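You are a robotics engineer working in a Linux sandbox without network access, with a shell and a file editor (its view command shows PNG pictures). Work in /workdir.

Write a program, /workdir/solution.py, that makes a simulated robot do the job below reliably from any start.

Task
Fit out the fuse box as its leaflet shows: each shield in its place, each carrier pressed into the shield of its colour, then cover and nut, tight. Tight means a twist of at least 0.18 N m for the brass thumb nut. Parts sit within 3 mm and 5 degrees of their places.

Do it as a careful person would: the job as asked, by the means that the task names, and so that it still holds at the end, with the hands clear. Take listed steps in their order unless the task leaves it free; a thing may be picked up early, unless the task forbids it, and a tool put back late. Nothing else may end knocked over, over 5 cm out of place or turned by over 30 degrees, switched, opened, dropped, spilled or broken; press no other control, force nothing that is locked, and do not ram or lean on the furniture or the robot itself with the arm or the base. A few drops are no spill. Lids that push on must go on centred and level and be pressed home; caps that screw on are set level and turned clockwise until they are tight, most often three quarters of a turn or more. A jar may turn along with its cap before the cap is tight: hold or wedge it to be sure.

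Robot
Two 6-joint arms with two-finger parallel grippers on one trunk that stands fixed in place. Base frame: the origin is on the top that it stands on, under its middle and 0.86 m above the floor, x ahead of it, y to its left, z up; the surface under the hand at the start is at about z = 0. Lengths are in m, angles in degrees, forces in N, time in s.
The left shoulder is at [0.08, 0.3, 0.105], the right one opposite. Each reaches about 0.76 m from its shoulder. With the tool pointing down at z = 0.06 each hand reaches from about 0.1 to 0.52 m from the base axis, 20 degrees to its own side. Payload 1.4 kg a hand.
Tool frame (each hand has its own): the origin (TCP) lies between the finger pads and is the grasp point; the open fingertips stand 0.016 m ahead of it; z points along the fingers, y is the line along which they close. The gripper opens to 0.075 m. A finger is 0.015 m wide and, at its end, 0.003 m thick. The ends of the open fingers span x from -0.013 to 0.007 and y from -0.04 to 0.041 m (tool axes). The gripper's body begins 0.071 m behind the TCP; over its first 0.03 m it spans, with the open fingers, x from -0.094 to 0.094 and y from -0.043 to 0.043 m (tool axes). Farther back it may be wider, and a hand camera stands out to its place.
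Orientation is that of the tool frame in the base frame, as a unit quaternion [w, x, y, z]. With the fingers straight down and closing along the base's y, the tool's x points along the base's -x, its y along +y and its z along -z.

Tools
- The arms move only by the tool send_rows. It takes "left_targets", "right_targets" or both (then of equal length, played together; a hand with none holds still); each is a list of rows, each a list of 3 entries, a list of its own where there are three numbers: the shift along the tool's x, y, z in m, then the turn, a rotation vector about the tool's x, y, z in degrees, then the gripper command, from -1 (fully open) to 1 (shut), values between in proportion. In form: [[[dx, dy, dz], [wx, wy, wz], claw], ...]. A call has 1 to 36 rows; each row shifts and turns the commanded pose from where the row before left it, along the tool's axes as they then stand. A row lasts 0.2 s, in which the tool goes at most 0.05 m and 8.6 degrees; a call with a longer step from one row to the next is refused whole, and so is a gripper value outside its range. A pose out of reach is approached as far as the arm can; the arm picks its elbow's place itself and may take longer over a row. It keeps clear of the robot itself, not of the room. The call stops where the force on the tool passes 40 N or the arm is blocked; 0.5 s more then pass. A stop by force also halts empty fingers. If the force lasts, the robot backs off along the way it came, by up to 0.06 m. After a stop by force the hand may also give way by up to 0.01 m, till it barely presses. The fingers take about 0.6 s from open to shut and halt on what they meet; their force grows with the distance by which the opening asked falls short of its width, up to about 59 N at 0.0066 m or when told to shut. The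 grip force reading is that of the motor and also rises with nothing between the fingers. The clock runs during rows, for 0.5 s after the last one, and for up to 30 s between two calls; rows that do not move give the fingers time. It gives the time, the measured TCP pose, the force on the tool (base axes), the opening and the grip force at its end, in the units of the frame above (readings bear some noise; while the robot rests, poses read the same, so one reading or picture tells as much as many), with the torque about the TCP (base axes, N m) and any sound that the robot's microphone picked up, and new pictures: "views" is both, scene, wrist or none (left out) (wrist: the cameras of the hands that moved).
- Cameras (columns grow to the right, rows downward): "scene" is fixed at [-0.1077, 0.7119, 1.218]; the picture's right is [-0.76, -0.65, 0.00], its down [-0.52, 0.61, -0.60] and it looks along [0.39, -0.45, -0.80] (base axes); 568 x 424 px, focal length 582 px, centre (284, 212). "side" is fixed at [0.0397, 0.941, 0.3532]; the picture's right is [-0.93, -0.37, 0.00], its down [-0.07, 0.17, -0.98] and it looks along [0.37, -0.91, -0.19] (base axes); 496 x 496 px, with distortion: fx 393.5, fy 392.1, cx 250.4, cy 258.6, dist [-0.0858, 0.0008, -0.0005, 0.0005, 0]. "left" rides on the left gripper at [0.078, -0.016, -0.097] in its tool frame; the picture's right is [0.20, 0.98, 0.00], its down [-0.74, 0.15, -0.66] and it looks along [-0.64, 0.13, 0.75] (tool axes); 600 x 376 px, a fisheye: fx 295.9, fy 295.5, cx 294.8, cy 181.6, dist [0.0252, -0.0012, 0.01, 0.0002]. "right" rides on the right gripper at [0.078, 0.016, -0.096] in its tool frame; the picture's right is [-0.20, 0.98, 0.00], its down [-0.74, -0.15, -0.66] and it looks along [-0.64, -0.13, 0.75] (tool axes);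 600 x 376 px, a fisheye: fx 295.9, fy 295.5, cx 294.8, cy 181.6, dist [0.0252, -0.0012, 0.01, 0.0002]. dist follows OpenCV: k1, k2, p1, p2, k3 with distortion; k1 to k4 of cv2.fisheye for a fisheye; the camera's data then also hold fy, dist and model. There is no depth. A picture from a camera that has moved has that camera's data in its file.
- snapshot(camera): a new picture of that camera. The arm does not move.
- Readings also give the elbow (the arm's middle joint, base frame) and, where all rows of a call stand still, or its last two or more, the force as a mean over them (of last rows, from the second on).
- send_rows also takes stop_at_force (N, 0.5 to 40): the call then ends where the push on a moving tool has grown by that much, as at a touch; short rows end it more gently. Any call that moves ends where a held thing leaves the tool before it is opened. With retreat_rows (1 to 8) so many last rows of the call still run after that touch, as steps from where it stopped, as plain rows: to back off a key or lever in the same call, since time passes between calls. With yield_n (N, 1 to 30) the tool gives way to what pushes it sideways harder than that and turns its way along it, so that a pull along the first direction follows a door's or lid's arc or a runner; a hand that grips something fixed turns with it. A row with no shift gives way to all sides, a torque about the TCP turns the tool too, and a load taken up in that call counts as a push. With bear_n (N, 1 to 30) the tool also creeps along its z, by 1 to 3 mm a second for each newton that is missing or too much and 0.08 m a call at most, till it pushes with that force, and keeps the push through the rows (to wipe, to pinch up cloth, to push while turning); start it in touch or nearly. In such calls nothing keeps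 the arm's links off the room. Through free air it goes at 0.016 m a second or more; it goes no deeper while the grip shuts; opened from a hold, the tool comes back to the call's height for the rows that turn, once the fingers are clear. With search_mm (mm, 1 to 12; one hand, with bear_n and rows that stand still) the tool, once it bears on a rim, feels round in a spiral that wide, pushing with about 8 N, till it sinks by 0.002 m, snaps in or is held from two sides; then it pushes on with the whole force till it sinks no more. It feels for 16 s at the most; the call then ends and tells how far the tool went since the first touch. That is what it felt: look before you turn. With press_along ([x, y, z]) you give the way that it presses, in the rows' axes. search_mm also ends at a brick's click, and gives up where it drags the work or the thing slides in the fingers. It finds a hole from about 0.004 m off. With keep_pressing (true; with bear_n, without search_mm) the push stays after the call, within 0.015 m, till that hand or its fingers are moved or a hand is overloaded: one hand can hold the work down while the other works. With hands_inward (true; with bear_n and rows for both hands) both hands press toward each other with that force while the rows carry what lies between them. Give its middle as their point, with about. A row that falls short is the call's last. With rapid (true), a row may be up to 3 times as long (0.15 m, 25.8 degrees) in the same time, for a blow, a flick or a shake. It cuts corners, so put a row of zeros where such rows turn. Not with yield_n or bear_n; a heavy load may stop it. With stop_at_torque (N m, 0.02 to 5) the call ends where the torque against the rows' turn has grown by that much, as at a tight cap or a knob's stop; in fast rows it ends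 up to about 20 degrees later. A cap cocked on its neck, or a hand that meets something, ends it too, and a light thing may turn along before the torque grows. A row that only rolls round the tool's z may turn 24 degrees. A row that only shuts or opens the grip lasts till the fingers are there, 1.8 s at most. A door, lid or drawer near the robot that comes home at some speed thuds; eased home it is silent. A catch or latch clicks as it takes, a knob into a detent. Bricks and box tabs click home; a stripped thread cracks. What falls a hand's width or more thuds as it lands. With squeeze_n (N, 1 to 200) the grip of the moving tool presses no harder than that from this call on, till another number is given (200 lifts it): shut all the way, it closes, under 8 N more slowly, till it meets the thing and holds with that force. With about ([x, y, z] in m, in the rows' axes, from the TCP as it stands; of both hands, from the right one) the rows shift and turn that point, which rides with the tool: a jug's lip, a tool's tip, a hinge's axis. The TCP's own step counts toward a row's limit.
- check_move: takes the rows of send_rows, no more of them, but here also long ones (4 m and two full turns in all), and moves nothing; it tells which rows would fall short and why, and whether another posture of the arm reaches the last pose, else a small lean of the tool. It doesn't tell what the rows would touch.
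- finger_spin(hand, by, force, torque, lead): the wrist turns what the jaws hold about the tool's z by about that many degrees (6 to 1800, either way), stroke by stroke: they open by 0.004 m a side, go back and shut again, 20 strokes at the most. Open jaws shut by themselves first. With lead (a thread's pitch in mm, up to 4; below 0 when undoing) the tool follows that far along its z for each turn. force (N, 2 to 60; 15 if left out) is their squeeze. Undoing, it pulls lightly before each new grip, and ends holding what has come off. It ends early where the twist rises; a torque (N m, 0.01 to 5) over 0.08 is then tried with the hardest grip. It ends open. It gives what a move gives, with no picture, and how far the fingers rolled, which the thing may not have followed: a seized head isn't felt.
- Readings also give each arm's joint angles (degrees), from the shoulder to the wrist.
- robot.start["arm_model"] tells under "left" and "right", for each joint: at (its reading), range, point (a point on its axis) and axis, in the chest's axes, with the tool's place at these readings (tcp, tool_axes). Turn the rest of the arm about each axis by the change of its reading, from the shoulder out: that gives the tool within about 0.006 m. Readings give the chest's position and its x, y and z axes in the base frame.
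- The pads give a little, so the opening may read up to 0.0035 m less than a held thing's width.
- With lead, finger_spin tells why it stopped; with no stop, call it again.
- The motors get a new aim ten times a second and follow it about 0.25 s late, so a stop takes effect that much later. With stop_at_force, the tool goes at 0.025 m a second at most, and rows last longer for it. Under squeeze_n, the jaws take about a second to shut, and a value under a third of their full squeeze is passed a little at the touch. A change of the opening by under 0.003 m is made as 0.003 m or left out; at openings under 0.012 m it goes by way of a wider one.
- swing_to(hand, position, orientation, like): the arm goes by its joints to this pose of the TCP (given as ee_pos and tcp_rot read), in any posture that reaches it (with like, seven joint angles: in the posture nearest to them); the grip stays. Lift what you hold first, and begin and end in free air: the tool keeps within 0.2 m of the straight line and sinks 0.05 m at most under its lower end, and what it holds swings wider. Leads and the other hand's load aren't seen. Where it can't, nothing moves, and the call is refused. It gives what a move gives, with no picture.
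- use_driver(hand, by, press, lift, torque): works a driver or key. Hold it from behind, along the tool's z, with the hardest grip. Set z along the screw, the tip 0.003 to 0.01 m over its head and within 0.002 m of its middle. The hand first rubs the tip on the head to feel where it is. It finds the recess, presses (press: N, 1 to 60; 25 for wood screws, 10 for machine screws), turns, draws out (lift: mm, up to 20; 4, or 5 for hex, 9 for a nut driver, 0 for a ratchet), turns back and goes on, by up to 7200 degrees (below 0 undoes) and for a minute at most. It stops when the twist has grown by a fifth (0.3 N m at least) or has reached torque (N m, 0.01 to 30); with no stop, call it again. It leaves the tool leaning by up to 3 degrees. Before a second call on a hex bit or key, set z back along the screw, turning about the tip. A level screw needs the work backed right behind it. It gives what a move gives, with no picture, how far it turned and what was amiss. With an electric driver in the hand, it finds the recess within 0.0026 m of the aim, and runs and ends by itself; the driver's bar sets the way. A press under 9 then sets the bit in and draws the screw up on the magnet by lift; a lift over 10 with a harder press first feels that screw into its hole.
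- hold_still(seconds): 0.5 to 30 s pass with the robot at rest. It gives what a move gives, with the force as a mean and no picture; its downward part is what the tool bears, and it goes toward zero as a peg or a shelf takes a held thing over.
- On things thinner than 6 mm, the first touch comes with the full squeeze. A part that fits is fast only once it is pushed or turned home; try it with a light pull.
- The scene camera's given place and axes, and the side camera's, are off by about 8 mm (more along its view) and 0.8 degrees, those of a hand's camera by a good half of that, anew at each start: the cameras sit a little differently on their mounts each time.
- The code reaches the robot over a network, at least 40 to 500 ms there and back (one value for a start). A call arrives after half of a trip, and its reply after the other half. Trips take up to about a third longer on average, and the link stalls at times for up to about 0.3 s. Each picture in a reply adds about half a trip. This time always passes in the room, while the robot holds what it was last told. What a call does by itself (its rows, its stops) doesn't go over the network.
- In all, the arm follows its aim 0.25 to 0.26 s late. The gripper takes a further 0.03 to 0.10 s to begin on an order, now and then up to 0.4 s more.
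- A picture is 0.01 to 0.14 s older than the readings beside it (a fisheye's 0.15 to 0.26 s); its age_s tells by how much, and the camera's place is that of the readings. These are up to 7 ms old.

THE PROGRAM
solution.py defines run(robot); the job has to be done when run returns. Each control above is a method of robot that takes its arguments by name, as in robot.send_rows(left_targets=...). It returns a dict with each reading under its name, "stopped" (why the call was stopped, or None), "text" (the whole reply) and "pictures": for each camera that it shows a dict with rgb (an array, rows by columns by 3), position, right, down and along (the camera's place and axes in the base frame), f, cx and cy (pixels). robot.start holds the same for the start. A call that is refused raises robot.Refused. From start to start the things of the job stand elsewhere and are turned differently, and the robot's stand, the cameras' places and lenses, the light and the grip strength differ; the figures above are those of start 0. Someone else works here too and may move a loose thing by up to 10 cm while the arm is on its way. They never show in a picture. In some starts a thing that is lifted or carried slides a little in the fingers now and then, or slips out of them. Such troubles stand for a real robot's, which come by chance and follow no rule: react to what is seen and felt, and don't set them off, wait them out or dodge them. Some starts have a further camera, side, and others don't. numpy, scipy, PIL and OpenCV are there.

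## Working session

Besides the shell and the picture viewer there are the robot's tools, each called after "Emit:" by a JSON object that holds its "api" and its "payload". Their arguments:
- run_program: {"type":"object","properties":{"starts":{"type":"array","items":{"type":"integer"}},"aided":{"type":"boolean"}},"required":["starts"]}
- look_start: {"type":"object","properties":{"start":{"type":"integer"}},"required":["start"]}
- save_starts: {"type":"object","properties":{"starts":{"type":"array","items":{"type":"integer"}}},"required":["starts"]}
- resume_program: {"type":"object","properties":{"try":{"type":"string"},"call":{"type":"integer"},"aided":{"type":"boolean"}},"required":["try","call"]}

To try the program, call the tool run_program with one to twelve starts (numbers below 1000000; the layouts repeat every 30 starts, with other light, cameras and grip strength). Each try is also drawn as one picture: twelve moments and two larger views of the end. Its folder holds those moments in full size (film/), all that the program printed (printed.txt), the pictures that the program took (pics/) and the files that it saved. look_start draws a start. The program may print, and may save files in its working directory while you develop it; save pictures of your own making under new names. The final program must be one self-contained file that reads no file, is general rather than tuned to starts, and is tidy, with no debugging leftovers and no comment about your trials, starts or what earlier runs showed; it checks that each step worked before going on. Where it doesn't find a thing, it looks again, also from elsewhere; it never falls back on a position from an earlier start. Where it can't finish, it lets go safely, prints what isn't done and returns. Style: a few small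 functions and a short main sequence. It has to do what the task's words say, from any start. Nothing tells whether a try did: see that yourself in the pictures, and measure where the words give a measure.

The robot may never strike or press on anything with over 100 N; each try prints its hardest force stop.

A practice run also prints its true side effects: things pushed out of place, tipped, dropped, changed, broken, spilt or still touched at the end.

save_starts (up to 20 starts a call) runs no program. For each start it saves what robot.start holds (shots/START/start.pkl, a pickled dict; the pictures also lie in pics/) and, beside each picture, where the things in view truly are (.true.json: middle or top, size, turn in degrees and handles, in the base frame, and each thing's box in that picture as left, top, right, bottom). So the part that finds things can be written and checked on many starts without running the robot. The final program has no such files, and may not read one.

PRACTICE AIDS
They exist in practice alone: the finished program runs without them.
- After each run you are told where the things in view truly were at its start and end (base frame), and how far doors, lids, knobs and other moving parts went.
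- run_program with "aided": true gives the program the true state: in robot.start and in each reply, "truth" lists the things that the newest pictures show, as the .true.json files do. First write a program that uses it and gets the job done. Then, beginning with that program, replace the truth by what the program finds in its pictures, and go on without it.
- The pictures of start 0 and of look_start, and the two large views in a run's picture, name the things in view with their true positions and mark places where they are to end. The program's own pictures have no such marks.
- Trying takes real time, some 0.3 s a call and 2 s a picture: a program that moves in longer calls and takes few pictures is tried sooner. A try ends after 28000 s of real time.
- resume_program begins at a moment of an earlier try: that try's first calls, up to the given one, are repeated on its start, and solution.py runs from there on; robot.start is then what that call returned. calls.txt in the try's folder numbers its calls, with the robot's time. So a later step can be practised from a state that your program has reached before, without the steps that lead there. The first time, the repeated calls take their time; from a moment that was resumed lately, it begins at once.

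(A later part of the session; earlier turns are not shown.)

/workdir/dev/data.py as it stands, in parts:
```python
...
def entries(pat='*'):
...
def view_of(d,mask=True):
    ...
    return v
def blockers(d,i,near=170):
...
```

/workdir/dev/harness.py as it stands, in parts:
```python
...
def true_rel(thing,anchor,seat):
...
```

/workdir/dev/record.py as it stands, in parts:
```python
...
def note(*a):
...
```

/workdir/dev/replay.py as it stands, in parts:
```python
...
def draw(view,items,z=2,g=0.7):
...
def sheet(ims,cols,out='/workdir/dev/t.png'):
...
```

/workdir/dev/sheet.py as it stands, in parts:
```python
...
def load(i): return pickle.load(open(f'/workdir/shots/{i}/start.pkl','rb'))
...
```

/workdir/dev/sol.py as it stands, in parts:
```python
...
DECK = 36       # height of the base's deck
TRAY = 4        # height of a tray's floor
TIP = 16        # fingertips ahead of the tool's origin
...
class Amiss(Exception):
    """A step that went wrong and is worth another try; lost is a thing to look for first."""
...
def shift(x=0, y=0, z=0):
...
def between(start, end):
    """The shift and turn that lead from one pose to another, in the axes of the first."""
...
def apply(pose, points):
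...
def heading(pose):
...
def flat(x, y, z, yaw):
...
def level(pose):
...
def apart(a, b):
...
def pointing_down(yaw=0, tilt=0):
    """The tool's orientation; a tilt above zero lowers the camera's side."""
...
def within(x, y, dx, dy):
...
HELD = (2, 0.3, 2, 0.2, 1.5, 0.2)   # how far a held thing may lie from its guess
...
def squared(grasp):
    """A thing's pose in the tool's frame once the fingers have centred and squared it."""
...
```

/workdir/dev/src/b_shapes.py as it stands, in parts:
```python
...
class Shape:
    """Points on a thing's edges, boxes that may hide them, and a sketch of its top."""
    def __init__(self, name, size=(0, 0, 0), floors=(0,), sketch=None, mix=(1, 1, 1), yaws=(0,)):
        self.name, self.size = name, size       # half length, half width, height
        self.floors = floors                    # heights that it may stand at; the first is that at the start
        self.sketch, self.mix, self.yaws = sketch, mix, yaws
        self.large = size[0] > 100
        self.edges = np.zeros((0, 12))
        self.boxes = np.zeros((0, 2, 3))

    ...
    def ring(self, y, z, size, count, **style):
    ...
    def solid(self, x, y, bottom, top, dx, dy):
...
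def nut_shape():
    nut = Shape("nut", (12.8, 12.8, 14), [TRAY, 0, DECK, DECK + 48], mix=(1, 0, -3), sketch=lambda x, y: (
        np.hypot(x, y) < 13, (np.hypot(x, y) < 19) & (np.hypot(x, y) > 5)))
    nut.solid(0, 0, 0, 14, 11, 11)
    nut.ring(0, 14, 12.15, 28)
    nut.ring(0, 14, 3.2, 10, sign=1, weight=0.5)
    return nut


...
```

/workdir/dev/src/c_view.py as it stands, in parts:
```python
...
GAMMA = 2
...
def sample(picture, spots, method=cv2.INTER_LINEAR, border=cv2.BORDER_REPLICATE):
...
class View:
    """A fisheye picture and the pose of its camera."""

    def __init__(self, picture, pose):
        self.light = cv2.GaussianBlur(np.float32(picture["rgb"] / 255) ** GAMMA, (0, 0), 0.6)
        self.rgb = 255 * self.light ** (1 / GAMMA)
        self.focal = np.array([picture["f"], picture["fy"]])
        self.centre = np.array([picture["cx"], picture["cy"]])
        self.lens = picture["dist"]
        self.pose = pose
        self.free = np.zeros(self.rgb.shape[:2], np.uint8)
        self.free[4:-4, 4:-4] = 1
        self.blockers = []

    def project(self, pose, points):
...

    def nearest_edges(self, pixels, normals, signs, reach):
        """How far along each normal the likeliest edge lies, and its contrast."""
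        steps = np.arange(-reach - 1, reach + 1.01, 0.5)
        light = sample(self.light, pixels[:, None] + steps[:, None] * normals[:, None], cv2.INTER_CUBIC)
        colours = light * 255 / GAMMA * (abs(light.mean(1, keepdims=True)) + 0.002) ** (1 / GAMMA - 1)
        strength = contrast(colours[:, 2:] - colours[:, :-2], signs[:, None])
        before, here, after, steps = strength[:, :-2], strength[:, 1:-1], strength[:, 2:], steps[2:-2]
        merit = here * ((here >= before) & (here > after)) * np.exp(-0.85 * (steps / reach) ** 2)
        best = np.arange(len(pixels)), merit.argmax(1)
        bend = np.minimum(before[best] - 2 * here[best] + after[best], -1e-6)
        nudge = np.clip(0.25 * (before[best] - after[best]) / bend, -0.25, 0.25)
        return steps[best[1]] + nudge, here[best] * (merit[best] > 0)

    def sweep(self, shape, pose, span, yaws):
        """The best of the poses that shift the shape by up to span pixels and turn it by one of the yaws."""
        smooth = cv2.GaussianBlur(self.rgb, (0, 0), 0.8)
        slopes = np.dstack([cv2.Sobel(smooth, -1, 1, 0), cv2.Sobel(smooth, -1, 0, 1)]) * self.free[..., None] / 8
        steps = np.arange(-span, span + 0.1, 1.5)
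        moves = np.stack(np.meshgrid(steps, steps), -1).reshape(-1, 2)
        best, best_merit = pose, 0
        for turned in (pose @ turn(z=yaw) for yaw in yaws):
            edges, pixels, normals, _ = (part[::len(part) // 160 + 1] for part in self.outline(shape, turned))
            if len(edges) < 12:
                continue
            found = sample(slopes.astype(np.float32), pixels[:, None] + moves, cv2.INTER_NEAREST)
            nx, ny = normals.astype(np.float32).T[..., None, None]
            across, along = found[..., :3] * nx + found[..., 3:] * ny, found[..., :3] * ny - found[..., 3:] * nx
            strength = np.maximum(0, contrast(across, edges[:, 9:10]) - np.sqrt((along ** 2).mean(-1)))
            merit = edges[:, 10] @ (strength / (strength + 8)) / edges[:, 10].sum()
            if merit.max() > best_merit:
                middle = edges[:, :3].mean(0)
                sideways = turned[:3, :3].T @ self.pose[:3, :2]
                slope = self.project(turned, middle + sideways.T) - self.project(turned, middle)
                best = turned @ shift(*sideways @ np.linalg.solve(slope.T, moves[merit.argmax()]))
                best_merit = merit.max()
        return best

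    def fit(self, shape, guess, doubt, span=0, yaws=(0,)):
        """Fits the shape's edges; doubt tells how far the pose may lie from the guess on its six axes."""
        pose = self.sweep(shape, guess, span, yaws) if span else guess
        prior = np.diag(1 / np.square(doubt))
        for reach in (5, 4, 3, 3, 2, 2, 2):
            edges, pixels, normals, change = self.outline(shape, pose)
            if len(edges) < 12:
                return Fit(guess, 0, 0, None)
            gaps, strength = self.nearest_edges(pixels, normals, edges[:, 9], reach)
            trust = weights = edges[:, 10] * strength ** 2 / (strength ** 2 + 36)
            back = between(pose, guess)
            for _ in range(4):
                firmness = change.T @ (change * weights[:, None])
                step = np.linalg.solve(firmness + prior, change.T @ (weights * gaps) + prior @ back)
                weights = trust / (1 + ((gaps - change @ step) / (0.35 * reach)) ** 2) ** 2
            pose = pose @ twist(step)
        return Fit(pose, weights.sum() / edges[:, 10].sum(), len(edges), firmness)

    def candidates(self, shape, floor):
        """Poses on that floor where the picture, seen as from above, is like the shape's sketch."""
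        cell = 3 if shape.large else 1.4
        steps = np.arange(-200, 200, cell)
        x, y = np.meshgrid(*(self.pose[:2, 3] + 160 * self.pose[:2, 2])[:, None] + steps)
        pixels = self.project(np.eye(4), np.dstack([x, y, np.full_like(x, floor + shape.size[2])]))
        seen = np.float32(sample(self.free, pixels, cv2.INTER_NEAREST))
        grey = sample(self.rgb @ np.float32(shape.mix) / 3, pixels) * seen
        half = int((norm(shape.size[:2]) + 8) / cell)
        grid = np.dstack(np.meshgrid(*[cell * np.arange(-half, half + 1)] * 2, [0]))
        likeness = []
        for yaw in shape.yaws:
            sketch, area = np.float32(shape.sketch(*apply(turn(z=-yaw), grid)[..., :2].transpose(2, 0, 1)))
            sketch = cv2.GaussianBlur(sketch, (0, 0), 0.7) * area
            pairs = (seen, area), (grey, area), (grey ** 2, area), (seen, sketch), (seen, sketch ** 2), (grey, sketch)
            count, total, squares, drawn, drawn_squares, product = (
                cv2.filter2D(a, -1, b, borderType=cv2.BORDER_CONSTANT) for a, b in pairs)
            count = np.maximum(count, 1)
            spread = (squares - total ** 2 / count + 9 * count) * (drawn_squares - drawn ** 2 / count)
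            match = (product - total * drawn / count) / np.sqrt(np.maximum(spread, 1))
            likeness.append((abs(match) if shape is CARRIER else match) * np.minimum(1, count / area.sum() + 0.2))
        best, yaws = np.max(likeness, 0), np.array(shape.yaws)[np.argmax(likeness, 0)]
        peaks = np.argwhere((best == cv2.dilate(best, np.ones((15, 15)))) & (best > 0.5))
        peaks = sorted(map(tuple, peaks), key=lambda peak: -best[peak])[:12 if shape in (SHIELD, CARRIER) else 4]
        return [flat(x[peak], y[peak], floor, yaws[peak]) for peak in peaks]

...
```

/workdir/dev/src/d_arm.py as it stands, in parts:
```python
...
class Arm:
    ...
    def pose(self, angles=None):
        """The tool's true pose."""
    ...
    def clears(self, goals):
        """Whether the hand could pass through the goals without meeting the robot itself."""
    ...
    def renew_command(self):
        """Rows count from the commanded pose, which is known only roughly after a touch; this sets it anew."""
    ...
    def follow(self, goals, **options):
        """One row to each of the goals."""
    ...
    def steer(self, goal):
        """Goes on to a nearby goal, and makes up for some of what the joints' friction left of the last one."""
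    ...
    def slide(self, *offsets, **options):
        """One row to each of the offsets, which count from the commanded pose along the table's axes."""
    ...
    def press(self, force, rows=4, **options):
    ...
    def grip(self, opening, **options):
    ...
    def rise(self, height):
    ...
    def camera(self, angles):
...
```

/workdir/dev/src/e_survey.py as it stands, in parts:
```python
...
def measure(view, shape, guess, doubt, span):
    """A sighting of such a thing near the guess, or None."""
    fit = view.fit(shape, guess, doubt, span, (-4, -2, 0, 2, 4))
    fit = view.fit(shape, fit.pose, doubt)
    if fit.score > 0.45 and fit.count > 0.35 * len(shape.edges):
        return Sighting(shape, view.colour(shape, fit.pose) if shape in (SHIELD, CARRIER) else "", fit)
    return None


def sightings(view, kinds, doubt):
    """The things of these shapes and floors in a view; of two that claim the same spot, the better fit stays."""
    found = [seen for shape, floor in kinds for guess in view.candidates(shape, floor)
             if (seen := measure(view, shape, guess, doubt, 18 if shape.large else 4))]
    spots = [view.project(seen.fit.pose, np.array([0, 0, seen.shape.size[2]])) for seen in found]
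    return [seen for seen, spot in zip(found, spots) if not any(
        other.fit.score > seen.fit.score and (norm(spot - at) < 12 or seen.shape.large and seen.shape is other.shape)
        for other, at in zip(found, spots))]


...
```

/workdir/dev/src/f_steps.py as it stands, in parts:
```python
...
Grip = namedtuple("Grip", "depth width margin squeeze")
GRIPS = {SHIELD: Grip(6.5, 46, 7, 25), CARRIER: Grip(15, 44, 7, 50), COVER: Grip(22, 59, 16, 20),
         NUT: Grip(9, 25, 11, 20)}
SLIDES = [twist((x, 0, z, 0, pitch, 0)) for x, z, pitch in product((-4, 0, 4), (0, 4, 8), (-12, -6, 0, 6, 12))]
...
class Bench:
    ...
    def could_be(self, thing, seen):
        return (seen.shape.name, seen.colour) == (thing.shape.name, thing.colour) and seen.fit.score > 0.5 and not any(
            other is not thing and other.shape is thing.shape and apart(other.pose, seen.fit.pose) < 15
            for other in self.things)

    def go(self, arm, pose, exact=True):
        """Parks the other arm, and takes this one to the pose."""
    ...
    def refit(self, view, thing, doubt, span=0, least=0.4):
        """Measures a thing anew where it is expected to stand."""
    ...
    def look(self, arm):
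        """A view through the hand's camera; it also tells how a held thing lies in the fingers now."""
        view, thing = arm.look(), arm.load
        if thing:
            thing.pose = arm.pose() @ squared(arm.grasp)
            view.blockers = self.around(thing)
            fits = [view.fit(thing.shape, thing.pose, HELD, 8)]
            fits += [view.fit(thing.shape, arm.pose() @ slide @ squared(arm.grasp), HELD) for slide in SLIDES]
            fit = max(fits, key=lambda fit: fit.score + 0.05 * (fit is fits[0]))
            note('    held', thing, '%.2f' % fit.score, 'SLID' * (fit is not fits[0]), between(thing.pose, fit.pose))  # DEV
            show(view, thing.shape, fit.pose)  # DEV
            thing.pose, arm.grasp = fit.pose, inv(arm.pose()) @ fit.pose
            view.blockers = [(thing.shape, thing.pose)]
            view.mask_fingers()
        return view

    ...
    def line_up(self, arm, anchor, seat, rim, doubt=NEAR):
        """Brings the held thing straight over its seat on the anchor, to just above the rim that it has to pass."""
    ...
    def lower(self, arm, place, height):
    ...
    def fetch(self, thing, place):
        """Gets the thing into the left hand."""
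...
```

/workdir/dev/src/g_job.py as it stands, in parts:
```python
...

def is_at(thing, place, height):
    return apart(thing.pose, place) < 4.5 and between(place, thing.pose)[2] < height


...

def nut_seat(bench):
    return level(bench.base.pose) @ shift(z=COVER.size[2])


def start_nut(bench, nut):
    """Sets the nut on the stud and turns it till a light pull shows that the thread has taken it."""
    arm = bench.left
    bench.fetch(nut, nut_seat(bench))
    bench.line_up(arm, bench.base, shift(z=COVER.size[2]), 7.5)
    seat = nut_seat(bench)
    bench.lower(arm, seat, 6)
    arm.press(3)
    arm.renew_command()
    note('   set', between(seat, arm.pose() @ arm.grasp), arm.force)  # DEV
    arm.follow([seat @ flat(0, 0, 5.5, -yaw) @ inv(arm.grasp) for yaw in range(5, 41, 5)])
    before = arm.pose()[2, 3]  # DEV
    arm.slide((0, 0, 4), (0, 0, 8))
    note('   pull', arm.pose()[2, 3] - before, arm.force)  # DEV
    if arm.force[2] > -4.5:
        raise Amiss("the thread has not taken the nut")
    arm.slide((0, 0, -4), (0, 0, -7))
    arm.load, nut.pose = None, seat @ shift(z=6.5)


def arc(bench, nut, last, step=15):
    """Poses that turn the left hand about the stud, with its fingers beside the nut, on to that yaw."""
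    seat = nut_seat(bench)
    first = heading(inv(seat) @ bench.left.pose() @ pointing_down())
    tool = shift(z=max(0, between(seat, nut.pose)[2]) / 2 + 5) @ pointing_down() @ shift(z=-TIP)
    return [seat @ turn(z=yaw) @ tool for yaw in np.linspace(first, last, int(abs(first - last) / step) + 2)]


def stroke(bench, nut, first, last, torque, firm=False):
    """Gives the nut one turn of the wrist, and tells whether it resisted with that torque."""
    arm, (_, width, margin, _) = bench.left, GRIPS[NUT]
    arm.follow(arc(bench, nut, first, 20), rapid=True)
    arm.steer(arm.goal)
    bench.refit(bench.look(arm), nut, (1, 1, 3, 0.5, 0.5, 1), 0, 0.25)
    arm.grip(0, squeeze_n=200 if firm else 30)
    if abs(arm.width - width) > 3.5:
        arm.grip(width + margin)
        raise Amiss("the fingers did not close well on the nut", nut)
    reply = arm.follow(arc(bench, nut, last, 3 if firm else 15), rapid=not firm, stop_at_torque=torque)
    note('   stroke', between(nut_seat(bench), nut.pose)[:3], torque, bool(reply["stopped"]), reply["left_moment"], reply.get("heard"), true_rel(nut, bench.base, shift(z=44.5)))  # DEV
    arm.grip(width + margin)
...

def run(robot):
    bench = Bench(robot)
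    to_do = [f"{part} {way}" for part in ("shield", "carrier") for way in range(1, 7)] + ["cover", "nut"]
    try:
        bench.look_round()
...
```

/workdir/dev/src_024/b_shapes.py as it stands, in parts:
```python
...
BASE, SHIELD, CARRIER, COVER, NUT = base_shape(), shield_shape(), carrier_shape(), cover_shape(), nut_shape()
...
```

```bash
cd /workdir/dev; cat > t42.py <<'EOF'
import pickle,sys,numpy as np
run=sys.argv[1];L=pickle.load(open(f'/workdir/runs/{run}/log.pkl','rb'))
for i in map(int,sys.argv[2:]):
    n,k,r=L[i]
    print(i,n,{a:(b if 'targets' not in a else (len(b),b[0])) for a,b in k.items()})
    print('   ',r['text'][:900].replace('\n',' | '))
EOF
python3 t42.py 025_start150 553 554 555 556; python3 t42.py 025_start176 565 593
```

```text
553 send_rows {'left_targets': (1, [[5.684341886080802e-17, 1.4210854715202004e-17, 0.0], [-4.879173966448041e-17, -2.5761685548472806e-16, 4.4443617667155e-15], 0.040000000000000036]), 'views': 'wrist'}
    time: 784.0 | left_ee_pos: [0.2503, 0.1865, 0.1037] | left_tcp_rot: [0.016, -0.361, 0.932, 0.014] | left_contact_force: [0.9, -0.2, 0.3] | left_mean force: [0.97, -0.44, 0.56] | left_moment: [0.01, 0.0, -0.01] | left_grip_width: 0.0358 | left_grip_force: 0.0 | left_joint angles: [22.3, -7.6, 0.0, 116.1, 71.1, 92.4, 64.7] | left_elbow: [0.0458, 0.306, 0.3669] | right_ee_pos: [0.2622, -0.2569, 0.3288] | right_tcp_rot: [0.387, -0.087, 0.917, 0.042] | right_contact_force: [-0.5, 0.0, 0.3] | right_mean force: [-0.11, 0.26, 0.43] | right_moment: [-0.04, -0.01, -0.01] | right_grip_width: 0.0362 | right_grip_force: 0.1 | right_joint angles: [12.0, -27.6, 0.0, 82.8, 78.9, 90.2, 1.0] | right_elbow: [-0.0398, -0.3211, 0.339] | left joints allow a turn about the tool's z of: [200.0, -50.0] | chest position: [0.0, -0.0, 0.105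] | chest axes: [[1.0, 0.0, 0.0], [0.0, 1.0, 0.0], [0.0, 0.0, 1.0]]
554 send_rows {'left_targets': (2, [[5.684341886080802e-17, 1.4210854715202004e-17, 0.0], [-4.879173966448041e-17, -2.5761685548472806e-16, 4.4443617667155e-15], 1.0]), 'squeeze_n': 200}
    time: 785.3 | left_ee_pos: [0.251, 0.1859, 0.1037] | left_tcp_rot: [0.017, -0.364, 0.931, 0.012] | left_contact_force: [0.9, -1.2, -0.3] | left_mean force: [1.1, -0.61, 0.08] | left_moment: [0.04, 0.02, 0.01] | left_grip_width: 0.0246 | left_grip_force: 59.4 | left_joint angles: [22.3, -7.6, 0.0, 116.1, 70.9, 92.3, 64.9] | left_elbow: [0.0458, 0.306, 0.3669] | right_ee_pos: [0.2622, -0.2569, 0.3288] | right_tcp_rot: [0.387, -0.087, 0.917, 0.042] | right_contact_force: [0.4, 0.3, 1.0] | right_mean force: [0.02, -0.07, 0.16] | right_moment: [-0.01, -0.02, -0.02] | right_grip_width: 0.0362 | right_grip_force: 0.1 | right_joint angles: [12.0, -27.6, 0.0, 82.8, 78.9, 90.2, 1.0] | right_elbow: [-0.0398, -0.3211, 0.339] | left joints allow a turn about the tool's z of: [200.0, -50.0] | chest position: [0.0, -0.0, 0.105] | chest axes: [[1.0, 0.0, 0.0], [0.0, 1.0, 0.0], [0.0, 0.0, 1.0]]
555 send_rows {'left_targets': (36, [[-0.0002874621985966996, -0.0002994177149516943, -8.633226660417392e-05], [0.038706985205746135, 0.0751563661524112, 0.027357421790194784], 1.0]), 'rapid': False, 'stop_at_torque': 0.35}
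    time: 789.2 | left_ee_pos: [0.2523, 0.1852, 0.1041] | left_tcp_rot: [0.016, -0.159, 0.987, 0.013] | left_contact_force: [0.8, -0.3, 0.0] | left_moment: [0.02, 0.01, -0.01] | left_grip_width: 0.0246 | left_grip_force: 59.2 | left_joint angles: [24.8, -4.1, 0.0, 113.1, 70.5, 92.2, 43.1] | left_elbow: [0.061, 0.3001, 0.368] | right_ee_pos: [0.2622, -0.2569, 0.3289] | right_tcp_rot: [0.387, -0.087, 0.917, 0.042] | right_contact_force: [-0.3, 0.0, 0.0] | right_moment: [0.01, 0.01, 0.02] | right_grip_width: 0.0362 | right_grip_force: 0.1 | right_joint angles: [12.0, -27.6, 0.0, 82.8, 78.9, 90.2, 1.0] | right_elbow: [-0.0398, -0.3211, 0.339] | left joints allow a turn about the tool's z of: [170.0, -70.0] | chest position: [0.0, -0.0, 0.105] | chest axes: [[1.0, 0.0, 0.0], [0.0, 1.0, 0.0], [0.0, 0.0, 1.0]] | stopped in row 11 (left hand): the torque grew by the amount asked; the commanded pose is now the measured one
556 send_rows {'left_targets': (2, [[0.0, 1.4210854715202004e-17, 0.0], [-1.3317076686999624e-16, 1.137862423602601e-16, -1.1306830360051771e-15], 0.040000000000000036])}
    time: 790.4 | left_ee_pos: [0.2523, 0.1851, 0.1041] | left_tcp_rot: [0.016, -0.159, 0.987, 0.013] | left_contact_force: [-0.1, -0.3, 0.5] | left_mean force: [0.27, -0.18, 0.17] | left_moment: [-0.02, -0.01, 0.04] | left_grip_width: 0.0358 | left_grip_force: 0.0 | left_joint angles: [24.8, -4.1, 0.0, 113.0, 70.5, 92.3, 43.1] | left_elbow: [0.061, 0.3001, 0.368] | right_ee_pos: [0.2622, -0.2569, 0.3289] | right_tcp_rot: [0.388, -0.087, 0.917, 0.042] | right_contact_force: [1.0, -0.9, -0.1] | right_mean force: [0.04, -0.31, -0.1] | right_moment: [-0.03, -0.02, 0.02] | right_grip_width: 0.0362 | right_grip_force: 0.0 | right_joint angles: [12.0, -27.6, 0.0, 82.8, 78.9, 90.2, 1.0] | right_elbow: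 [-0.0398, -0.3211, 0.339] | left joints allow a turn about the tool's z of: [170.0, -70.0] | chest position: [0.0, -0.0, 0.105] | chest axes: [[1.0, 0.0, 0.0], [0.0, 1.0, 0.0], [0.0, 0.0, 1.0]]
565 send_rows {'left_targets': (36, [[1.2101369784090821e-05, -3.9861892958178656e-05, -0.00033422311515377603], [0.1541857910971171, -0.048885977337161504, 0.15796116925391562], 1.0]), 'rapid': False, 'stop_at_torque': 0.35}
    time: 824.4 | left_ee_pos: [0.2639, 0.1926, 0.1058] | left_tcp_rot: [-0.005, -0.337, 0.941, 0.003] | left_contact_force: [0.7, -0.6, 1.2] | left_moment: [-0.01, 0.01, -0.05] | left_grip_width: 0.0236 | left_grip_force: 59.2 | left_joint angles: [18.4, -3.8, 0.0, 112.7, 71.7, 89.8, 57.8] | left_elbow: [0.0629, 0.2992, 0.368] | right_ee_pos: [0.2662, -0.2596, 0.337] | right_tcp_rot: [0.404, -0.07, 0.911, 0.048] | right_contact_force: [-0.3, 1.0, 0.6] | right_moment: [0.0, 0.03, -0.02] | right_grip_width: 0.0363 | right_grip_force: 0.1 | right_joint angles: [10.2, -27.8, 0.0, 82.1, 77.6, 89.2, 1.7] | right_elbow: [-0.0421, -0.318, 0.3391] | left joints allow a turn about the tool's z of: [190.0, -60.0] | chest position: [0.0001, -0.0, 0.105] | chest axes: [[1.0, 0.0, 0.0], [0.0, 1.0, 0.0], [0.0, 0.0, 1.0]] | stopped in row 5 (left hand): the torque grew by the amount asked; the commanded pose is now the measured one
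593 send_rows {'left_targets': (36, [[-4.830703281407978e-05, 7.19799650610753e-05, 0.0001432549428745773], [0.15454745939801096, -0.04938923241696504, 0.19922584471436502], 1.0]), 'rapid': False, 'stop_at_torque': 0.22}
    time: 877.8 | left_ee_pos: [0.2641, 0.1926, 0.1062] | left_tcp_rot: [-0.004, -0.354, 0.935, 0.002] | left_contact_force: [1.6, -0.9, 2.4] | left_moment: [0.0, 0.04, -0.04] | left_grip_width: 0.0236 | left_grip_force: 59.2 | left_joint angles: [18.2, -4.3, 0.0, 113.0, 71.8, 89.9, 59.7] | left_elbow: [0.0601, 0.3, 0.368] | right_ee_pos: [0.2662, -0.2596, 0.337] | right_tcp_rot: [0.404, -0.07, 0.911, 0.048] | right_contact_force: [0.2, 0.0, -0.4] | right_moment: [0.01, -0.02, -0.02] | right_grip_width: 0.0363 | right_grip_force: 0.0 | right_joint angles: [10.2, -27.8, 0.0, 82.1, 77.6, 89.2, 1.7] | right_elbow: [-0.041, -0.3179, 0.339] | left joints allow a turn about the tool's z of: [190.0, -50.0] | chest position: [0.0001, -0.0, 0.105] | chest axes: [[1.0, 0.0, 0.0], [0.0, 1.0, 0.0], [0.0, 0.0, 1.0]] | stopped in row 4 (left hand): the torque grew by the amount asked; the commanded pose is now the measured one
```

```bash
cd /workdir/dev; cp -r src src_025; python3 - <<'EOF'
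import re
def sub(f,a,b,n=1):
    s=open(f).read();assert s.count(a)>=1,(f,a);open(f,'w').write(s.replace(a,b) if n==0 else s.replace(a,b,n))
f='src/b_shapes.py'
sub(f,'''        self.large = size[0] > 100
''','''        self.large = size[0] > 100
        self.channels, self.clarity = [0, 1, 2], 1      # which of a view's channels show it, and how clearly
''')
sub(f,'''    nut = Shape("nut", (12.8, 12.8, 14), [TRAY, 0, DECK, DECK + 48], mix=(1, 0, -3), sketch=lambda x, y: (
        np.hypot(x, y) < 13, (np.hypot(x, y) < 19) & (np.hypot(x, y) > 5)))
    nut.solid(0, 0, 0, 14, 11, 11)
    nut.ring(0, 14, 12.15, 28)
    nut.ring(0, 14, 3.2, 10, sign=1, weight=0.5)
''','''    nut = Shape("nut", (12.8, 12.8, 14), [TRAY, 0, DECK, DECK + 47], mix=(0, 0, 3), sketch=lambda x, y: (
        np.hypot(x, y) < 14, (np.hypot(x, y) < 21) & (np.hypot(x, y) > 5)))
    nut.channels, nut.clarity = [0, 1, 3], 0.7
    nut.solid(0, 0, 0, 14, 11, 11)
    nut.ring(0, 14, 12.15, 28)
    nut.ring(0, 14, 3.2, 10, weight=0.5)
''')
f='src/c_view.py'
sub(f,'''    """A fisheye picture and the pose of its camera."""

    def __init__(self, picture, pose):
        self.light = cv2.GaussianBlur(np.float32(picture["rgb"] / 255) ** GAMMA, (0, 0), 0.6)
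        self.rgb = 255 * self.light ** (1 / GAMMA)
''','''    """A fisheye picture and the pose of its camera. A fourth channel, yellowness, tells brass from wood."""

    def __init__(self, picture, pose):
        self.rgb = 255 * cv2.GaussianBlur(np.float32(picture["rgb"] / 255) ** GAMMA, (0, 0), 0.6) ** (1 / GAMMA)
        yellowness = 700 * (self.rgb[..., 1] - self.rgb[..., 2]) / (self.rgb.sum(2) + 20)
        self.channels = np.dstack([self.rgb, yellowness.clip(0, 420)])
        self.light = (self.channels / 255) ** GAMMA
''')
sub(f,'''    def nearest_edges(self, pixels, normals, signs, reach):''','''    def nearest_edges(self, pixels, normals, signs, reach, channels):''')
sub(f,'''normals[:, None], cv2.INTER_CUBIC)
''','''normals[:, None], cv2.INTER_CUBIC)[..., channels]
''')
sub(f,'smooth = cv2.GaussianBlur(self.rgb, (0, 0), 0.8)','smooth = cv2.GaussianBlur(self.channels[..., shape.channels], (0, 0), 0.8)')
sub(f,'edges[:, 9], reach)','edges[:, 9], reach, shape.channels)')
sub(f,'weights.sum() / edges[:, 10].sum(), len','weights.sum() / edges[:, 10].sum() / shape.clarity, len')
sub(f,'sample(self.rgb @ np.float32(shape.mix) / 3, pixels)','sample(self.channels[..., shape.channels] @ np.float32(shape.mix) / 3, pixels)')
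s=open(f).read()
s+='''
    def shows_nut(self, pose):
        """Whether there is a brass top with a dark bore at that pose."""
        circle = np.array([(np.cos(angle), np.sin(angle), 0) for angle in np.arange(0, 6.2, 0.3)])
        top, bore = sample(self.rgb, self.project(pose, np.array([8 * circle, circle]) + (0, 0, NUT.size[2])))
        red, green, blue = np.median(top, 0)
        return red > green > 1.4 * blue and bore.sum(1).min() < 0.3 * (red + green + blue)
'''
open(f,'w').write(s)
f='src/e_survey.py'
sub(f,'''    if fit.score > 0.45 and fit.count > 0.35 * len(shape.edges):
''','''    if fit.score > 0.45 and fit.count > 0.35 * len(shape.edges) and (shape is not NUT or view.shows_nut(fit.pose)):
''')
sub(f,'18 if shape.large else 4','18 if shape.large else 5')
EOF
./build.sh; tail -3 rec025.log; ls data | grep 025
```

```text
Stopped: the white carrier would not go into its place.
Not done: carrier 6, cover, nut.
025_start172 87 502 503
025_start150.pkl
025_start151.pkl
025_start153.pkl
025_start157.pkl
025_start159.pkl
025_start161.pkl
025_start163.pkl
025_start165.pkl
025_start169.pkl
025_start172.pkl
```

```bash
cd /workdir/dev; cat > t43.py <<'EOF'
from data import *
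import copy
old=Shape("nut",(12.8,12.8,14));old.solid(0,0,0,14,11,11);old.ring(0,14,12.15,28);old.ring(0,14,3.2,10,sign=1,weight=.5)
ims=[];rows=[]
for d in entries('02[45]*'):
    if d['load'] is not None and d['things'][d['load']][0]=='nut':
        v=view_of(d,False);G=d['tool']@squared(d['grasp']);v.blockers=[]
        a=v.fit(old,G,HELD,8);b=v.fit(NUT,G,HELD,8)
        print(d['run'],d['call'],d['side'],'held  old %.2f new %.2f'%(a.score,b.score),between(G,a.pose)[[0,1,2,4]],between(G,b.pose)[[0,1,2,4]],v.shows_nut(b.pose))
    for e in d['refits']:
        if d['things'][e['thing']][0]=='nut' and e['guess'][2,3]<30:
            v=view_of(d);v.blockers=blockers(d,e['thing']);G=level(e['guess'])
            a=v.fit(old,G,e['doubt'],e['span']);b=v.fit(NUT,G,e['doubt'],e['span'])
            print(d['run'],d['call'],d['side'],'take  old %.2f new %.2f'%(a.score,b.score),between(G,a.pose)[:3],between(G,b.pose)[:3],v.shows_nut(b.pose))
EOF
python3 t43.py
```

```text
024_start124 517 right take  old 0.59 new 0.84 [0.8 2.5 0.6] [0.7 2.5 0.4] True
024_start124 520 right take  old 0.67 new 0.95 [ 0.2 -0.4  0.8] [ 0.2 -0.4  0.6] True
024_start124 528 right held  old 0.62 new 0.90 [-0.6  0.   0.7 -0.3] [-0.7  0.   0.6 -0.2] False
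024_start124 537 left take  old 0.67 new 0.99 [-1.4  1.3 -1. ] [-1.4  1.4 -1.2] True
024_start124 540 left take  old 0.59 new 0.87 [-0.4  0.9  0.4] [-0.3  1.   0.2] True
024_start124 548 left held  old 0.52 new 0.82 [-0.1 -0.  -0.2  0.2] [ 0.4 -0.1 -0.8  0.3] False
024_start124 551 left held  old 0.51 new 0.83 [ 0.  -0.  -0.1  0.1] [ 0.6 -0.1 -0.8  0.1] False
024_start139 511 right take  old 0.63 new 0.88 [0.5 2.3 0.9] [0.5 2.3 0.9] False
024_start139 514 right take  old 0.64 new 0.89 [ 0.5 -0.1  0.7] [ 0.5 -0.1  0.6] False
024_start139 522 right held  old 0.58 new 0.89 [-0.1 -0.   0.9  0.1] [-0.2 -0.   0.7  0.1] False
024_start139 531 left take  old 0.66 new 0.95 [-1.6  2.2  0.9] [-1.6  2.2  0.7] True
024_start139 534 left take  old 0.61 new 0.83 [-0.7 -0.3  0.7] [-0.5 -0.3  0.5] True
024_start139 542 left held  old 0.55 new 0.70 [-0.2 -0.1  0.2 -0.2] [ 0.1 -0.1 -0.1 -0.2] False
024_start139 545 left held  old 0.53 new 0.75 [-0.  -0.1  0.1 -0.1] [ 0.3 -0.1 -0.3 -0.1] False
025_start150 490 right take  old 0.67 new 1.00 [1.4 0.6 0.2] [ 1.4  0.7 -0. ] True
025_start150 493 right take  old 0.57 new 0.83 [-0.  -0.2  0.5] [-0.  -0.2  0.4] False
025_start150 501 right held  old 0.60 new 0.85 [-0.   0.1  0.9  0.1] [-0.1  0.   0.7  0.2] False
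025_start150 510 left take  old 0.70 new 0.93 [ 0.3  3.3 -0.2] [ 0.3  3.4 -0.3] True
025_start150 513 left take  old 0.62 new 0.84 [-0.8  1.5  0.1] [-0.7  1.5 -0.2] True
025_start150 521 left held  old 0.56 new 0.86 [-0.1 -0.   0.   0.1] [-0.1 -0.   0.   0.1] False
025_start150 524 left held  old 0.54 new 0.81 [-0.1 -0.   0.   0.1] [-0.1 -0.   0.2  0.2] False
025_start151 500 right take  old 0.54 new 0.69 [1.9 1.4 0.5] [ 1.7  1.5 -0.3] True
025_start151 503 right take  old 0.62 new 0.87 [ 0.6 -0.7  0.3] [ 0.4 -0.7 -0.5] False
025_start151 511 right held  old 0.53 new 0.75 [ 0.4  0.1  0.8 -0. ] [ 0.3  0.1  0.6 -0. ] False
025_start151 520 left take  old 0.62 new 0.89 [-1.4  3.  -0.1] [-1.3  3.1 -0.5] True
025_start151 523 left take  old 0.58 new 0.91 [-0.5  1.2 -0.2] [-0.5  1.3 -0.2] True
025_start151 531 left held  old 0.60 new 0.90 [-0.2 -0.1 -0.1  0. ] [ 0.  -0.1 -0.3 -0. ] False
025_start151 534 left held  old 0.57 new 0.86 [-0.1 -0.1  0.2  0. ] [-0. -0.  0.  0.] False
025_start159 532 right take  old 0.61 new 0.94 [2.4 0.1 0.1] [ 2.3  0.1 -0.5] True
025_start159 535 right take  old 0.69 new 1.03 [-0.1 -0.2  0.1] [-0.1 -0.1 -0. ] False
025_start159 543 right held  old 0.63 new 0.93 [ 0.2 -0.   0.9  0.1] [ 0.2 -0.   0.7  0.1] False
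025_start159 552 left take  old 0.60 new 0.86 [ 0.3  2.4 -0.7] [ 0.4  2.5 -0.9] True
025_start159 555 left take  old 0.58 new 0.81 [ 0.   0.1 -0.2] [ 0.3  0.1 -0.7] True
025_start159 563 left held  old 0.54 new 0.78 [-0.   0.  -0.1  0.3] [ 0.2 -0.  -0.4  0.2] False
025_start159 566 left held  old 0.54 new 0.88 [-0.2 -0.   0.2  0. ] [ 0.1 -0.  -0.1  0.2] False
025_start161 531 right take  old 0.36 new 0.54 [ 3.2 -1.6  0.7] [ 3.5 -1.4  1.2] True
025_start161 537 right take  old 0.56 new 0.81 [ 3.8 -0.6  0.1] [ 3.8 -0.3 -0.4] True
025_start161 540 right take  old 0.53 new 0.72 [ 0.1 -0.2  0.5] [ 0.  -0.2  0.4] False
025_start161 548 right held  old 0.49 new 0.73 [ 0.4  0.1  0.7 -0. ] [ 0.5  0.1  0.7 -0.1] False
025_start161 557 left take  old 0.60 new 0.83 [2.4 3.2 0.1] [ 2.4  3.3 -0.2] True
025_start161 560 left take  old 0.55 new 0.83 [-1.2  1.   0.2] [-1.   1.  -0.2] True
025_start161 568 left held  old 0.49 new 0.74 [ 0.5 -0.1 -0.   0.1] [ 0.8 -0.2 -0.3  0.1] False
025_start161 571 left held  old 0.50 new 0.77 [-0.  -0.1  0.   0. ] [ 0.4 -0.2 -0.5 -0. ] False
025_start163 535 right take  old 0.30 new 0.54 [-0.1  2.7  1. ] [-0.1  2.9  0.8] False
025_start163 547 right take  old 0.37 new 0.75 [-1.2  3.   1. ] [-1.5  2.9  0.3] False
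025_start163 559 right take  old 0.32 new 0.67 [-0.3  2.9  1. ] [-0.7  2.8  0.4] True
025_start163 571 right take  old 0.35 new 0.65 [-0.8  3.2  0.8] [-0.9  3.1  0.5] False
025_start165 502 right take  old 0.55 new 0.87 [1.6 0.3 0.5] [1.6 0.3 0.3] False
025_start165 505 right take  old 0.61 new 0.83 [ 0.1 -0.1  0.1] [ 0.1 -0.1  0. ] False
025_start165 513 right held  old 0.61 new 0.84 [-0.3  0.   0.9  0. ] [-0.4 -0.   0.7  0.1] False
025_start165 522 left take  old 0.56 new 0.84 [-0.9  2.1 -0.3] [-0.6  2.4 -1. ] True
025_start165 525 left take  old 0.59 new 0.72 [-0.6  1.4 -0.1] [-0.5  1.4 -0.4] True
025_start165 533 left held  old 0.54 new 0.87 [ 0.2 -0.1  0.2  0. ] [ 0.3 -0.1  0.1 -0. ] False
025_start165 536 left held  old 0.51 new 0.78 [-0.1 -0.1  0.1 -0.1] [ 0.4 -0.1 -0.4 -0.1] False
025_start176 500 right take  old 0.54 new 0.85 [1.8 1.1 0.9] [1.8 1.1 0.8] False
025_start176 503 right take  old 0.63 new 0.87 [-0.4 -0.2  0.7] [-0.4 -0.1  0.6] False
025_start176 511 right held  old 0.53 new 0.81 [-0.1 -0.   0.5  0.2] [-0.1 -0.   0.5  0.2] False
025_start176 520 left take  old 0.57 new 0.83 [0.5 4.7 0.4] [0.7 5.  0.1] True
025_start176 523 left take  old 0.67 new 0.98 [-0.3  0.2  0.5] [-0.3  0.3  0.4] True
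025_start176 531 left held  old 0.57 new 0.88 [0.1 0.  0.4 0.3] [0.3 0.  0.2 0.2] False
025_start176 534 left held  old 0.56 new 0.85 [-0.2  0.   0.2  0.1] [ 0.3 -0.  -0.4  0. ] False
```

```bash
cd /workdir/dev; cat > t44.py <<'EOF'
from data import *
ims=[]
circle = np.array([(np.cos(a), np.sin(a), 0) for a in np.arange(0, 6.2, 0.3)])
for d in entries('02[45]*'):
    for e in d['refits']:
        if d['things'][e['thing']][0]=='nut' and e['guess'][2,3]<30 and d['side']=='right':
            v=view_of(d);v.blockers=blockers(d,e['thing']);G=level(e['guess'])
            b=v.fit(NUT,G,e['doubt'],e['span'])
            top,b1,b2=sample(v.rgb,v.project(b.pose,np.array([8*circle,circle,2.2*circle])+(0,0,14)))
            c=np.median(top,0);print(d['run'],d['call'],c,'%.2f %.2f'%(b1.sum(1).min()/c.sum(),b2.sum(1).min()/c.sum()))
            u=v.project(b.pose,np.array([0,0,14.])).astype(int)
            ims.append(cv2.copyMakeBorder(draw(v,[],2),100,100,100,100,0)[2*u[1]+20:2*u[1]+180,2*u[0]+20:2*u[0]+180])
sheet(ims[:24],8)
EOF
python3 t44.py
```

```text
024_start124 517 [41.2 20.9  2.2] 0.16 0.08
024_start124 520 [30.8 13.2  2. ] 0.23 0.12
024_start139 511 [32.2 16.6  2.4] 0.36 0.15
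024_start139 514 [23.7  9.9  2.4] 0.46 0.37
025_start150 490 [53.5 30.1  4.3] 0.17 0.06
025_start150 493 [35.  17.6  2.5] 0.33 0.19
025_start151 500 [40.  25.4  3.8] 0.29 0.07
025_start151 503 [29.8 17.6  2.7] 0.43 0.22
025_start159 532 [41.5 22.8  4. ] 0.26 0.04
025_start159 535 [28.4 13.8  2.8] 0.48 0.25
025_start161 531 [36.  20.3  2.7] 0.12 0.06
025_start161 537 [39.4 21.6  3.5] 0.18 0.07
025_start161 540 [22.6  9.5  2.5] 0.40 0.07
025_start163 535 [28.6 15.6  3.2] 0.32 0.13
025_start163 547 [25.8 12.8  2.4] 0.37 0.14
025_start163 559 [24.  13.6  2.5] 0.25 0.11
025_start163 571 [30.2 16.5  2.7] 0.35 0.08
025_start165 502 [40.6 21.4  2.6] 0.35 0.07
025_start165 505 [27.3 11.1  2.3] 0.72 0.23
025_start176 500 [43.1 22.7  2.4] 0.34 0.12
025_start176 503 [27.4 11.   1.9] 0.57 0.37
025_start179 514 [33.6 17.8  2.6] 0.34 0.10
025_start179 517 [27.8 12.3  2.5] 0.53 0.23
```

```bash
cd /workdir/dev; python3 - <<'EOF'
def sub(f,a,b,n=1):
    s=open(f).read();assert s.count(a)>=1,(f,a);open(f,'w').write(s.replace(a,b) if n==0 else s.replace(a,b,n))
f='src/c_view.py'
sub(f,'''        top, bore = sample(self.rgb, self.project(pose, np.array([8 * circle, circle]) + (0, 0, NUT.size[2])))
        red, green, blue = np.median(top, 0)
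        return red > green > 1.4 * blue and bore.sum(1).min() < 0.3 * (red + green + blue)
''','''        top, *bore = sample(self.rgb, self.project(pose, np.multiply.outer((8, 2.2, 1), circle) + (0, 0, NUT.size[2])))
        red, green, blue = np.median(top, 0)
        return red > green > 1.4 * blue and np.sum(bore, 2).min() < 0.27 * (red + green + blue)
''')
f='src/f_steps.py'
sub(f,'''        return (seen.shape.name, seen.colour) == (thing.shape.name, thing.colour) and seen.fit.score > 0.5 and not any(
            other is not thing and other.shape is thing.shape and apart(other.pose, seen.fit.pose) < 15
            for other in self.things)
''','''        """Whether a sighting is like the thing, stands on something, and is not that of its twin."""
        pose = seen.fit.pose
        if (seen.shape.name, seen.colour) != (thing.shape.name, thing.colour) or seen.fit.score < 0.5:
            return False
        if thing.shape is not BASE and (pose[2, 3] > 20) != within(*between(self.base.pose, pose)[:2], 122, 66):
            return False
        return not any(other is not thing and other.shape is thing.shape and apart(other.pose, pose) < 15
                       for other in self.things)
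''')
sub(f,'NUT: Grip(9, 25, 11, 20)','NUT: Grip(9, 25, 11, 35)')
sub(f,'fit.score + 0.05 * (fit is fits[0])','fit.score + 0.15 * (fit is fits[0])')
f='src/g_job.py'
s=open(f).read()
a=s.index('def nut_seat');b=s.index('def run(robot)')
s=s[:a]+'''def start_nut(bench, nut):
    """Sets the nut on the stud and turns it till a light pull shows that the thread has taken it."""
    arm, base = bench.left, bench.base
    bench.fetch(nut, base.pose @ NUT_SEAT)
    bench.line_up(arm, base, NUT_SEAT, 7.5)
    seat = level(base.pose) @ NUT_SEAT
    bench.lower(arm, seat, 6)
    arm.press(3)
    arm.renew_command()
    note('   set', between(seat, arm.pose() @ arm.grasp), arm.force)  # DEV
    arm.follow([seat @ flat(0, 0, 5.5, -yaw) @ inv(arm.grasp) for yaw in range(5, 41, 5)])
    before = arm.pose()[2, 3]  # DEV
    arm.slide((0, 0, 4), (0, 0, 8))
    note('   pull', arm.pose()[2, 3] - before, arm.force)  # DEV
    if arm.force[2] > -4.5:
        raise Amiss("the thread has not taken the nut")
    arm.slide((0, 0, -4), (0, 0, -7))
    arm.load, base.parts[nut] = None, NUT_SEAT @ shift(z=6.4)


class Wrench:
    """Turns the nut with the left wrist. The readings err differently at each yaw, so the nut's place is kept for each."""

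    def __init__(self, bench, nut):
        self.bench, self.nut, self.arm = bench, nut, bench.left
        self.seat = level(bench.base.pose) @ NUT_SEAT
        self.height = between(NUT_SEAT, bench.base.parts[nut])[2]
        self.places = {0: (0, 0)}
        self.arm.grip(GRIPS[NUT].width + GRIPS[NUT].margin)
        if apart(self.arm.pose(), self.seat) > 8:
            bench.go(self.arm, self.tool(0))
        self.last = next((yaw for yaw in (-45, -30, -15) if self.arm.clears(self.arc(yaw - 8, 20))), 0)
        self.first = next((yaw for yaw in (135, 105, 75) if self.arm.clears(self.arc(yaw + 8, 20))), 45)
        places = {}
        for yaw in np.linspace(self.last, self.first, 4):
            places[yaw] = self.measure(yaw, (3, 3, 0.1), 8)[:2]
            self.places = places
        note('   strokes', places)  # DEV

    def tool(self, yaw):
        x, y = (np.interp(yaw, list(self.places), values) for values in zip(*self.places.values()))
        return self.seat @ flat(x, y, max(0, self.height) / 2 + 5, yaw) @ pointing_down() @ shift(z=-TIP)

    def arc(self, last, step):
        first = heading(inv(self.seat) @ self.arm.pose() @ pointing_down())
        return [self.tool(yaw) for yaw in np.linspace(first, last, int(np.clip(abs(first - last) / step, 0, 35)) + 2)[1:]]

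    def measure(self, yaw, doubt, span):
        """Turns the open hand to that yaw, and tells where the nut shows from there."""
        self.arm.follow(self.arc(yaw, 20), rapid=True)
        self.arm.steer(self.arm.goal)
        self.nut.pose = flat(*apply(self.tool(yaw), np.array([0, 0, TIP]))[:2], self.seat[2, 3] + self.height, 0)
        self.bench.refit(self.bench.look(self.arm), self.nut, (*doubt, 0.3, 0.3, 1), span, 0.3)
        return between(self.seat, self.nut.pose)[:3]

    def stroke(self, torque):
        """Gives the nut one turn of the wrist, and tells whether it resisted with that torque."""
        arm, (_, width, margin, _) = self.arm, GRIPS[NUT]
        self.height = self.measure(self.first, (0.3, 0.3, 2), 0)[2]
        self.bench.base.parts[self.nut] = NUT_SEAT @ shift(z=self.height)
        arm.grip(0, squeeze_n=200)
        if abs(arm.width - width) > 3.5:
            raise Amiss("the fingers did not close well on the nut", self.nut)
        reply = arm.follow(self.arc(self.last, 5), stop_at_torque=torque)
        note('   stroke %.1f %.2f' % (self.height, torque), bool(reply["stopped"]), reply["left_moment"], arm.force, '%.0f' % heading(inv(self.seat) @ arm.pose() @ pointing_down()), reply.get("heard"), true_rel(self.nut, self.bench.base, NUT_SEAT))  # DEV
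        arm.grip(width + margin)
        if reply["stopped"]:
            arm.renew_command()
        return "torque" in (reply["stopped"] or "")


def fit_nut(bench, nut):
    """The nut is tight once it is down on the cover and has stopped two strokes running."""
    if nut not in bench.base.parts:
        start_nut(bench, nut)
    wrench, stops, torque = Wrench(bench, nut), 0, 0.32
    for _ in range(3400 // (wrench.first - wrench.last)):
        stops = stops + 1 if wrench.stroke(torque) else 0
        if stops >= 2 and wrench.height < 2:
            bench.left.rise(30)
            return
        if wrench.height < 0.5:                     # N m; a weak grip may slip before the higher torques
            torque = max(0.22, torque - 0.025)
    raise Amiss("the nut is not tight")


'''+s[b:]
s=s.replace('''def is_at(thing, place, height):''','''NUT_SEAT = shift(z=COVER.size[2])


def is_at(thing, place, height):''')
open(f,'w').write(s)
EOF
./build.sh; python3 -c "import sol"; ls t2*.py t3*.py; cat t30.py | head -30
```

```text
t2.py
t20.py
t21.py
t22.py
t23.py
t24.py
t25.py
t26.py
t27.py
t28.py
t3.py
t30.py
t31.py
t32.py
t33.py
t34.py
t35.py
t36.py
t37.py
t38.py
t39.py
from data import *
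res=collections.defaultdict(list);prev=None
for d in entries():
    if d['load'] is None: prev=None;continue
    n,c,_=d['things'][d['load']];S=SH[n];r=rel_of(d)
    first=prev is None
    if first: g0=d['grasp']
    prev=d
    if r is None: continue
    seat=d['held']@inv(twist(r[0]));T=r[1]
    guess=d['tool']@squared(d['grasp']);g00=d['tool']@squared(g0)
    out={'pre':Fit(g00,0,0,0),'cur':Fit(d['held'],0,0,0)}
    v=view_of(d,False);out['plain']=v.fit(S,g00,HELD)
    v.blockers=blockers(d,d['load']);out['block']=v.fit(S,g00,HELD)
    out['sweep']=v.fit(S,g00,HELD,6)
    out['tight']=v.fit(S,g00,(1,.3,1,.2,1,.2),6)
    v.mask_fingers();out['mask']=v.fit(S,g00,HELD,6)
    for k,f in out.items():
        e=between(seat,f.pose);res[n+' '+d['side'],k].append([*(e[:3]-T[:3]),e[4],f.score*10,first])
for (n,k),a in res.items():
    a=np.array(a);a=a[a[:,5]==0][:,:5] if (a[:,5]==0).any() else a[:,:5]
    print('%-14s %-6s %3d'%(n,k,len(a)),'mean',a.mean(0),'std',a.std(0),'worst x',a[:,0].min().round(1),a[:,0].max().round(1),'min score',a[:,4].min().round(1))
```

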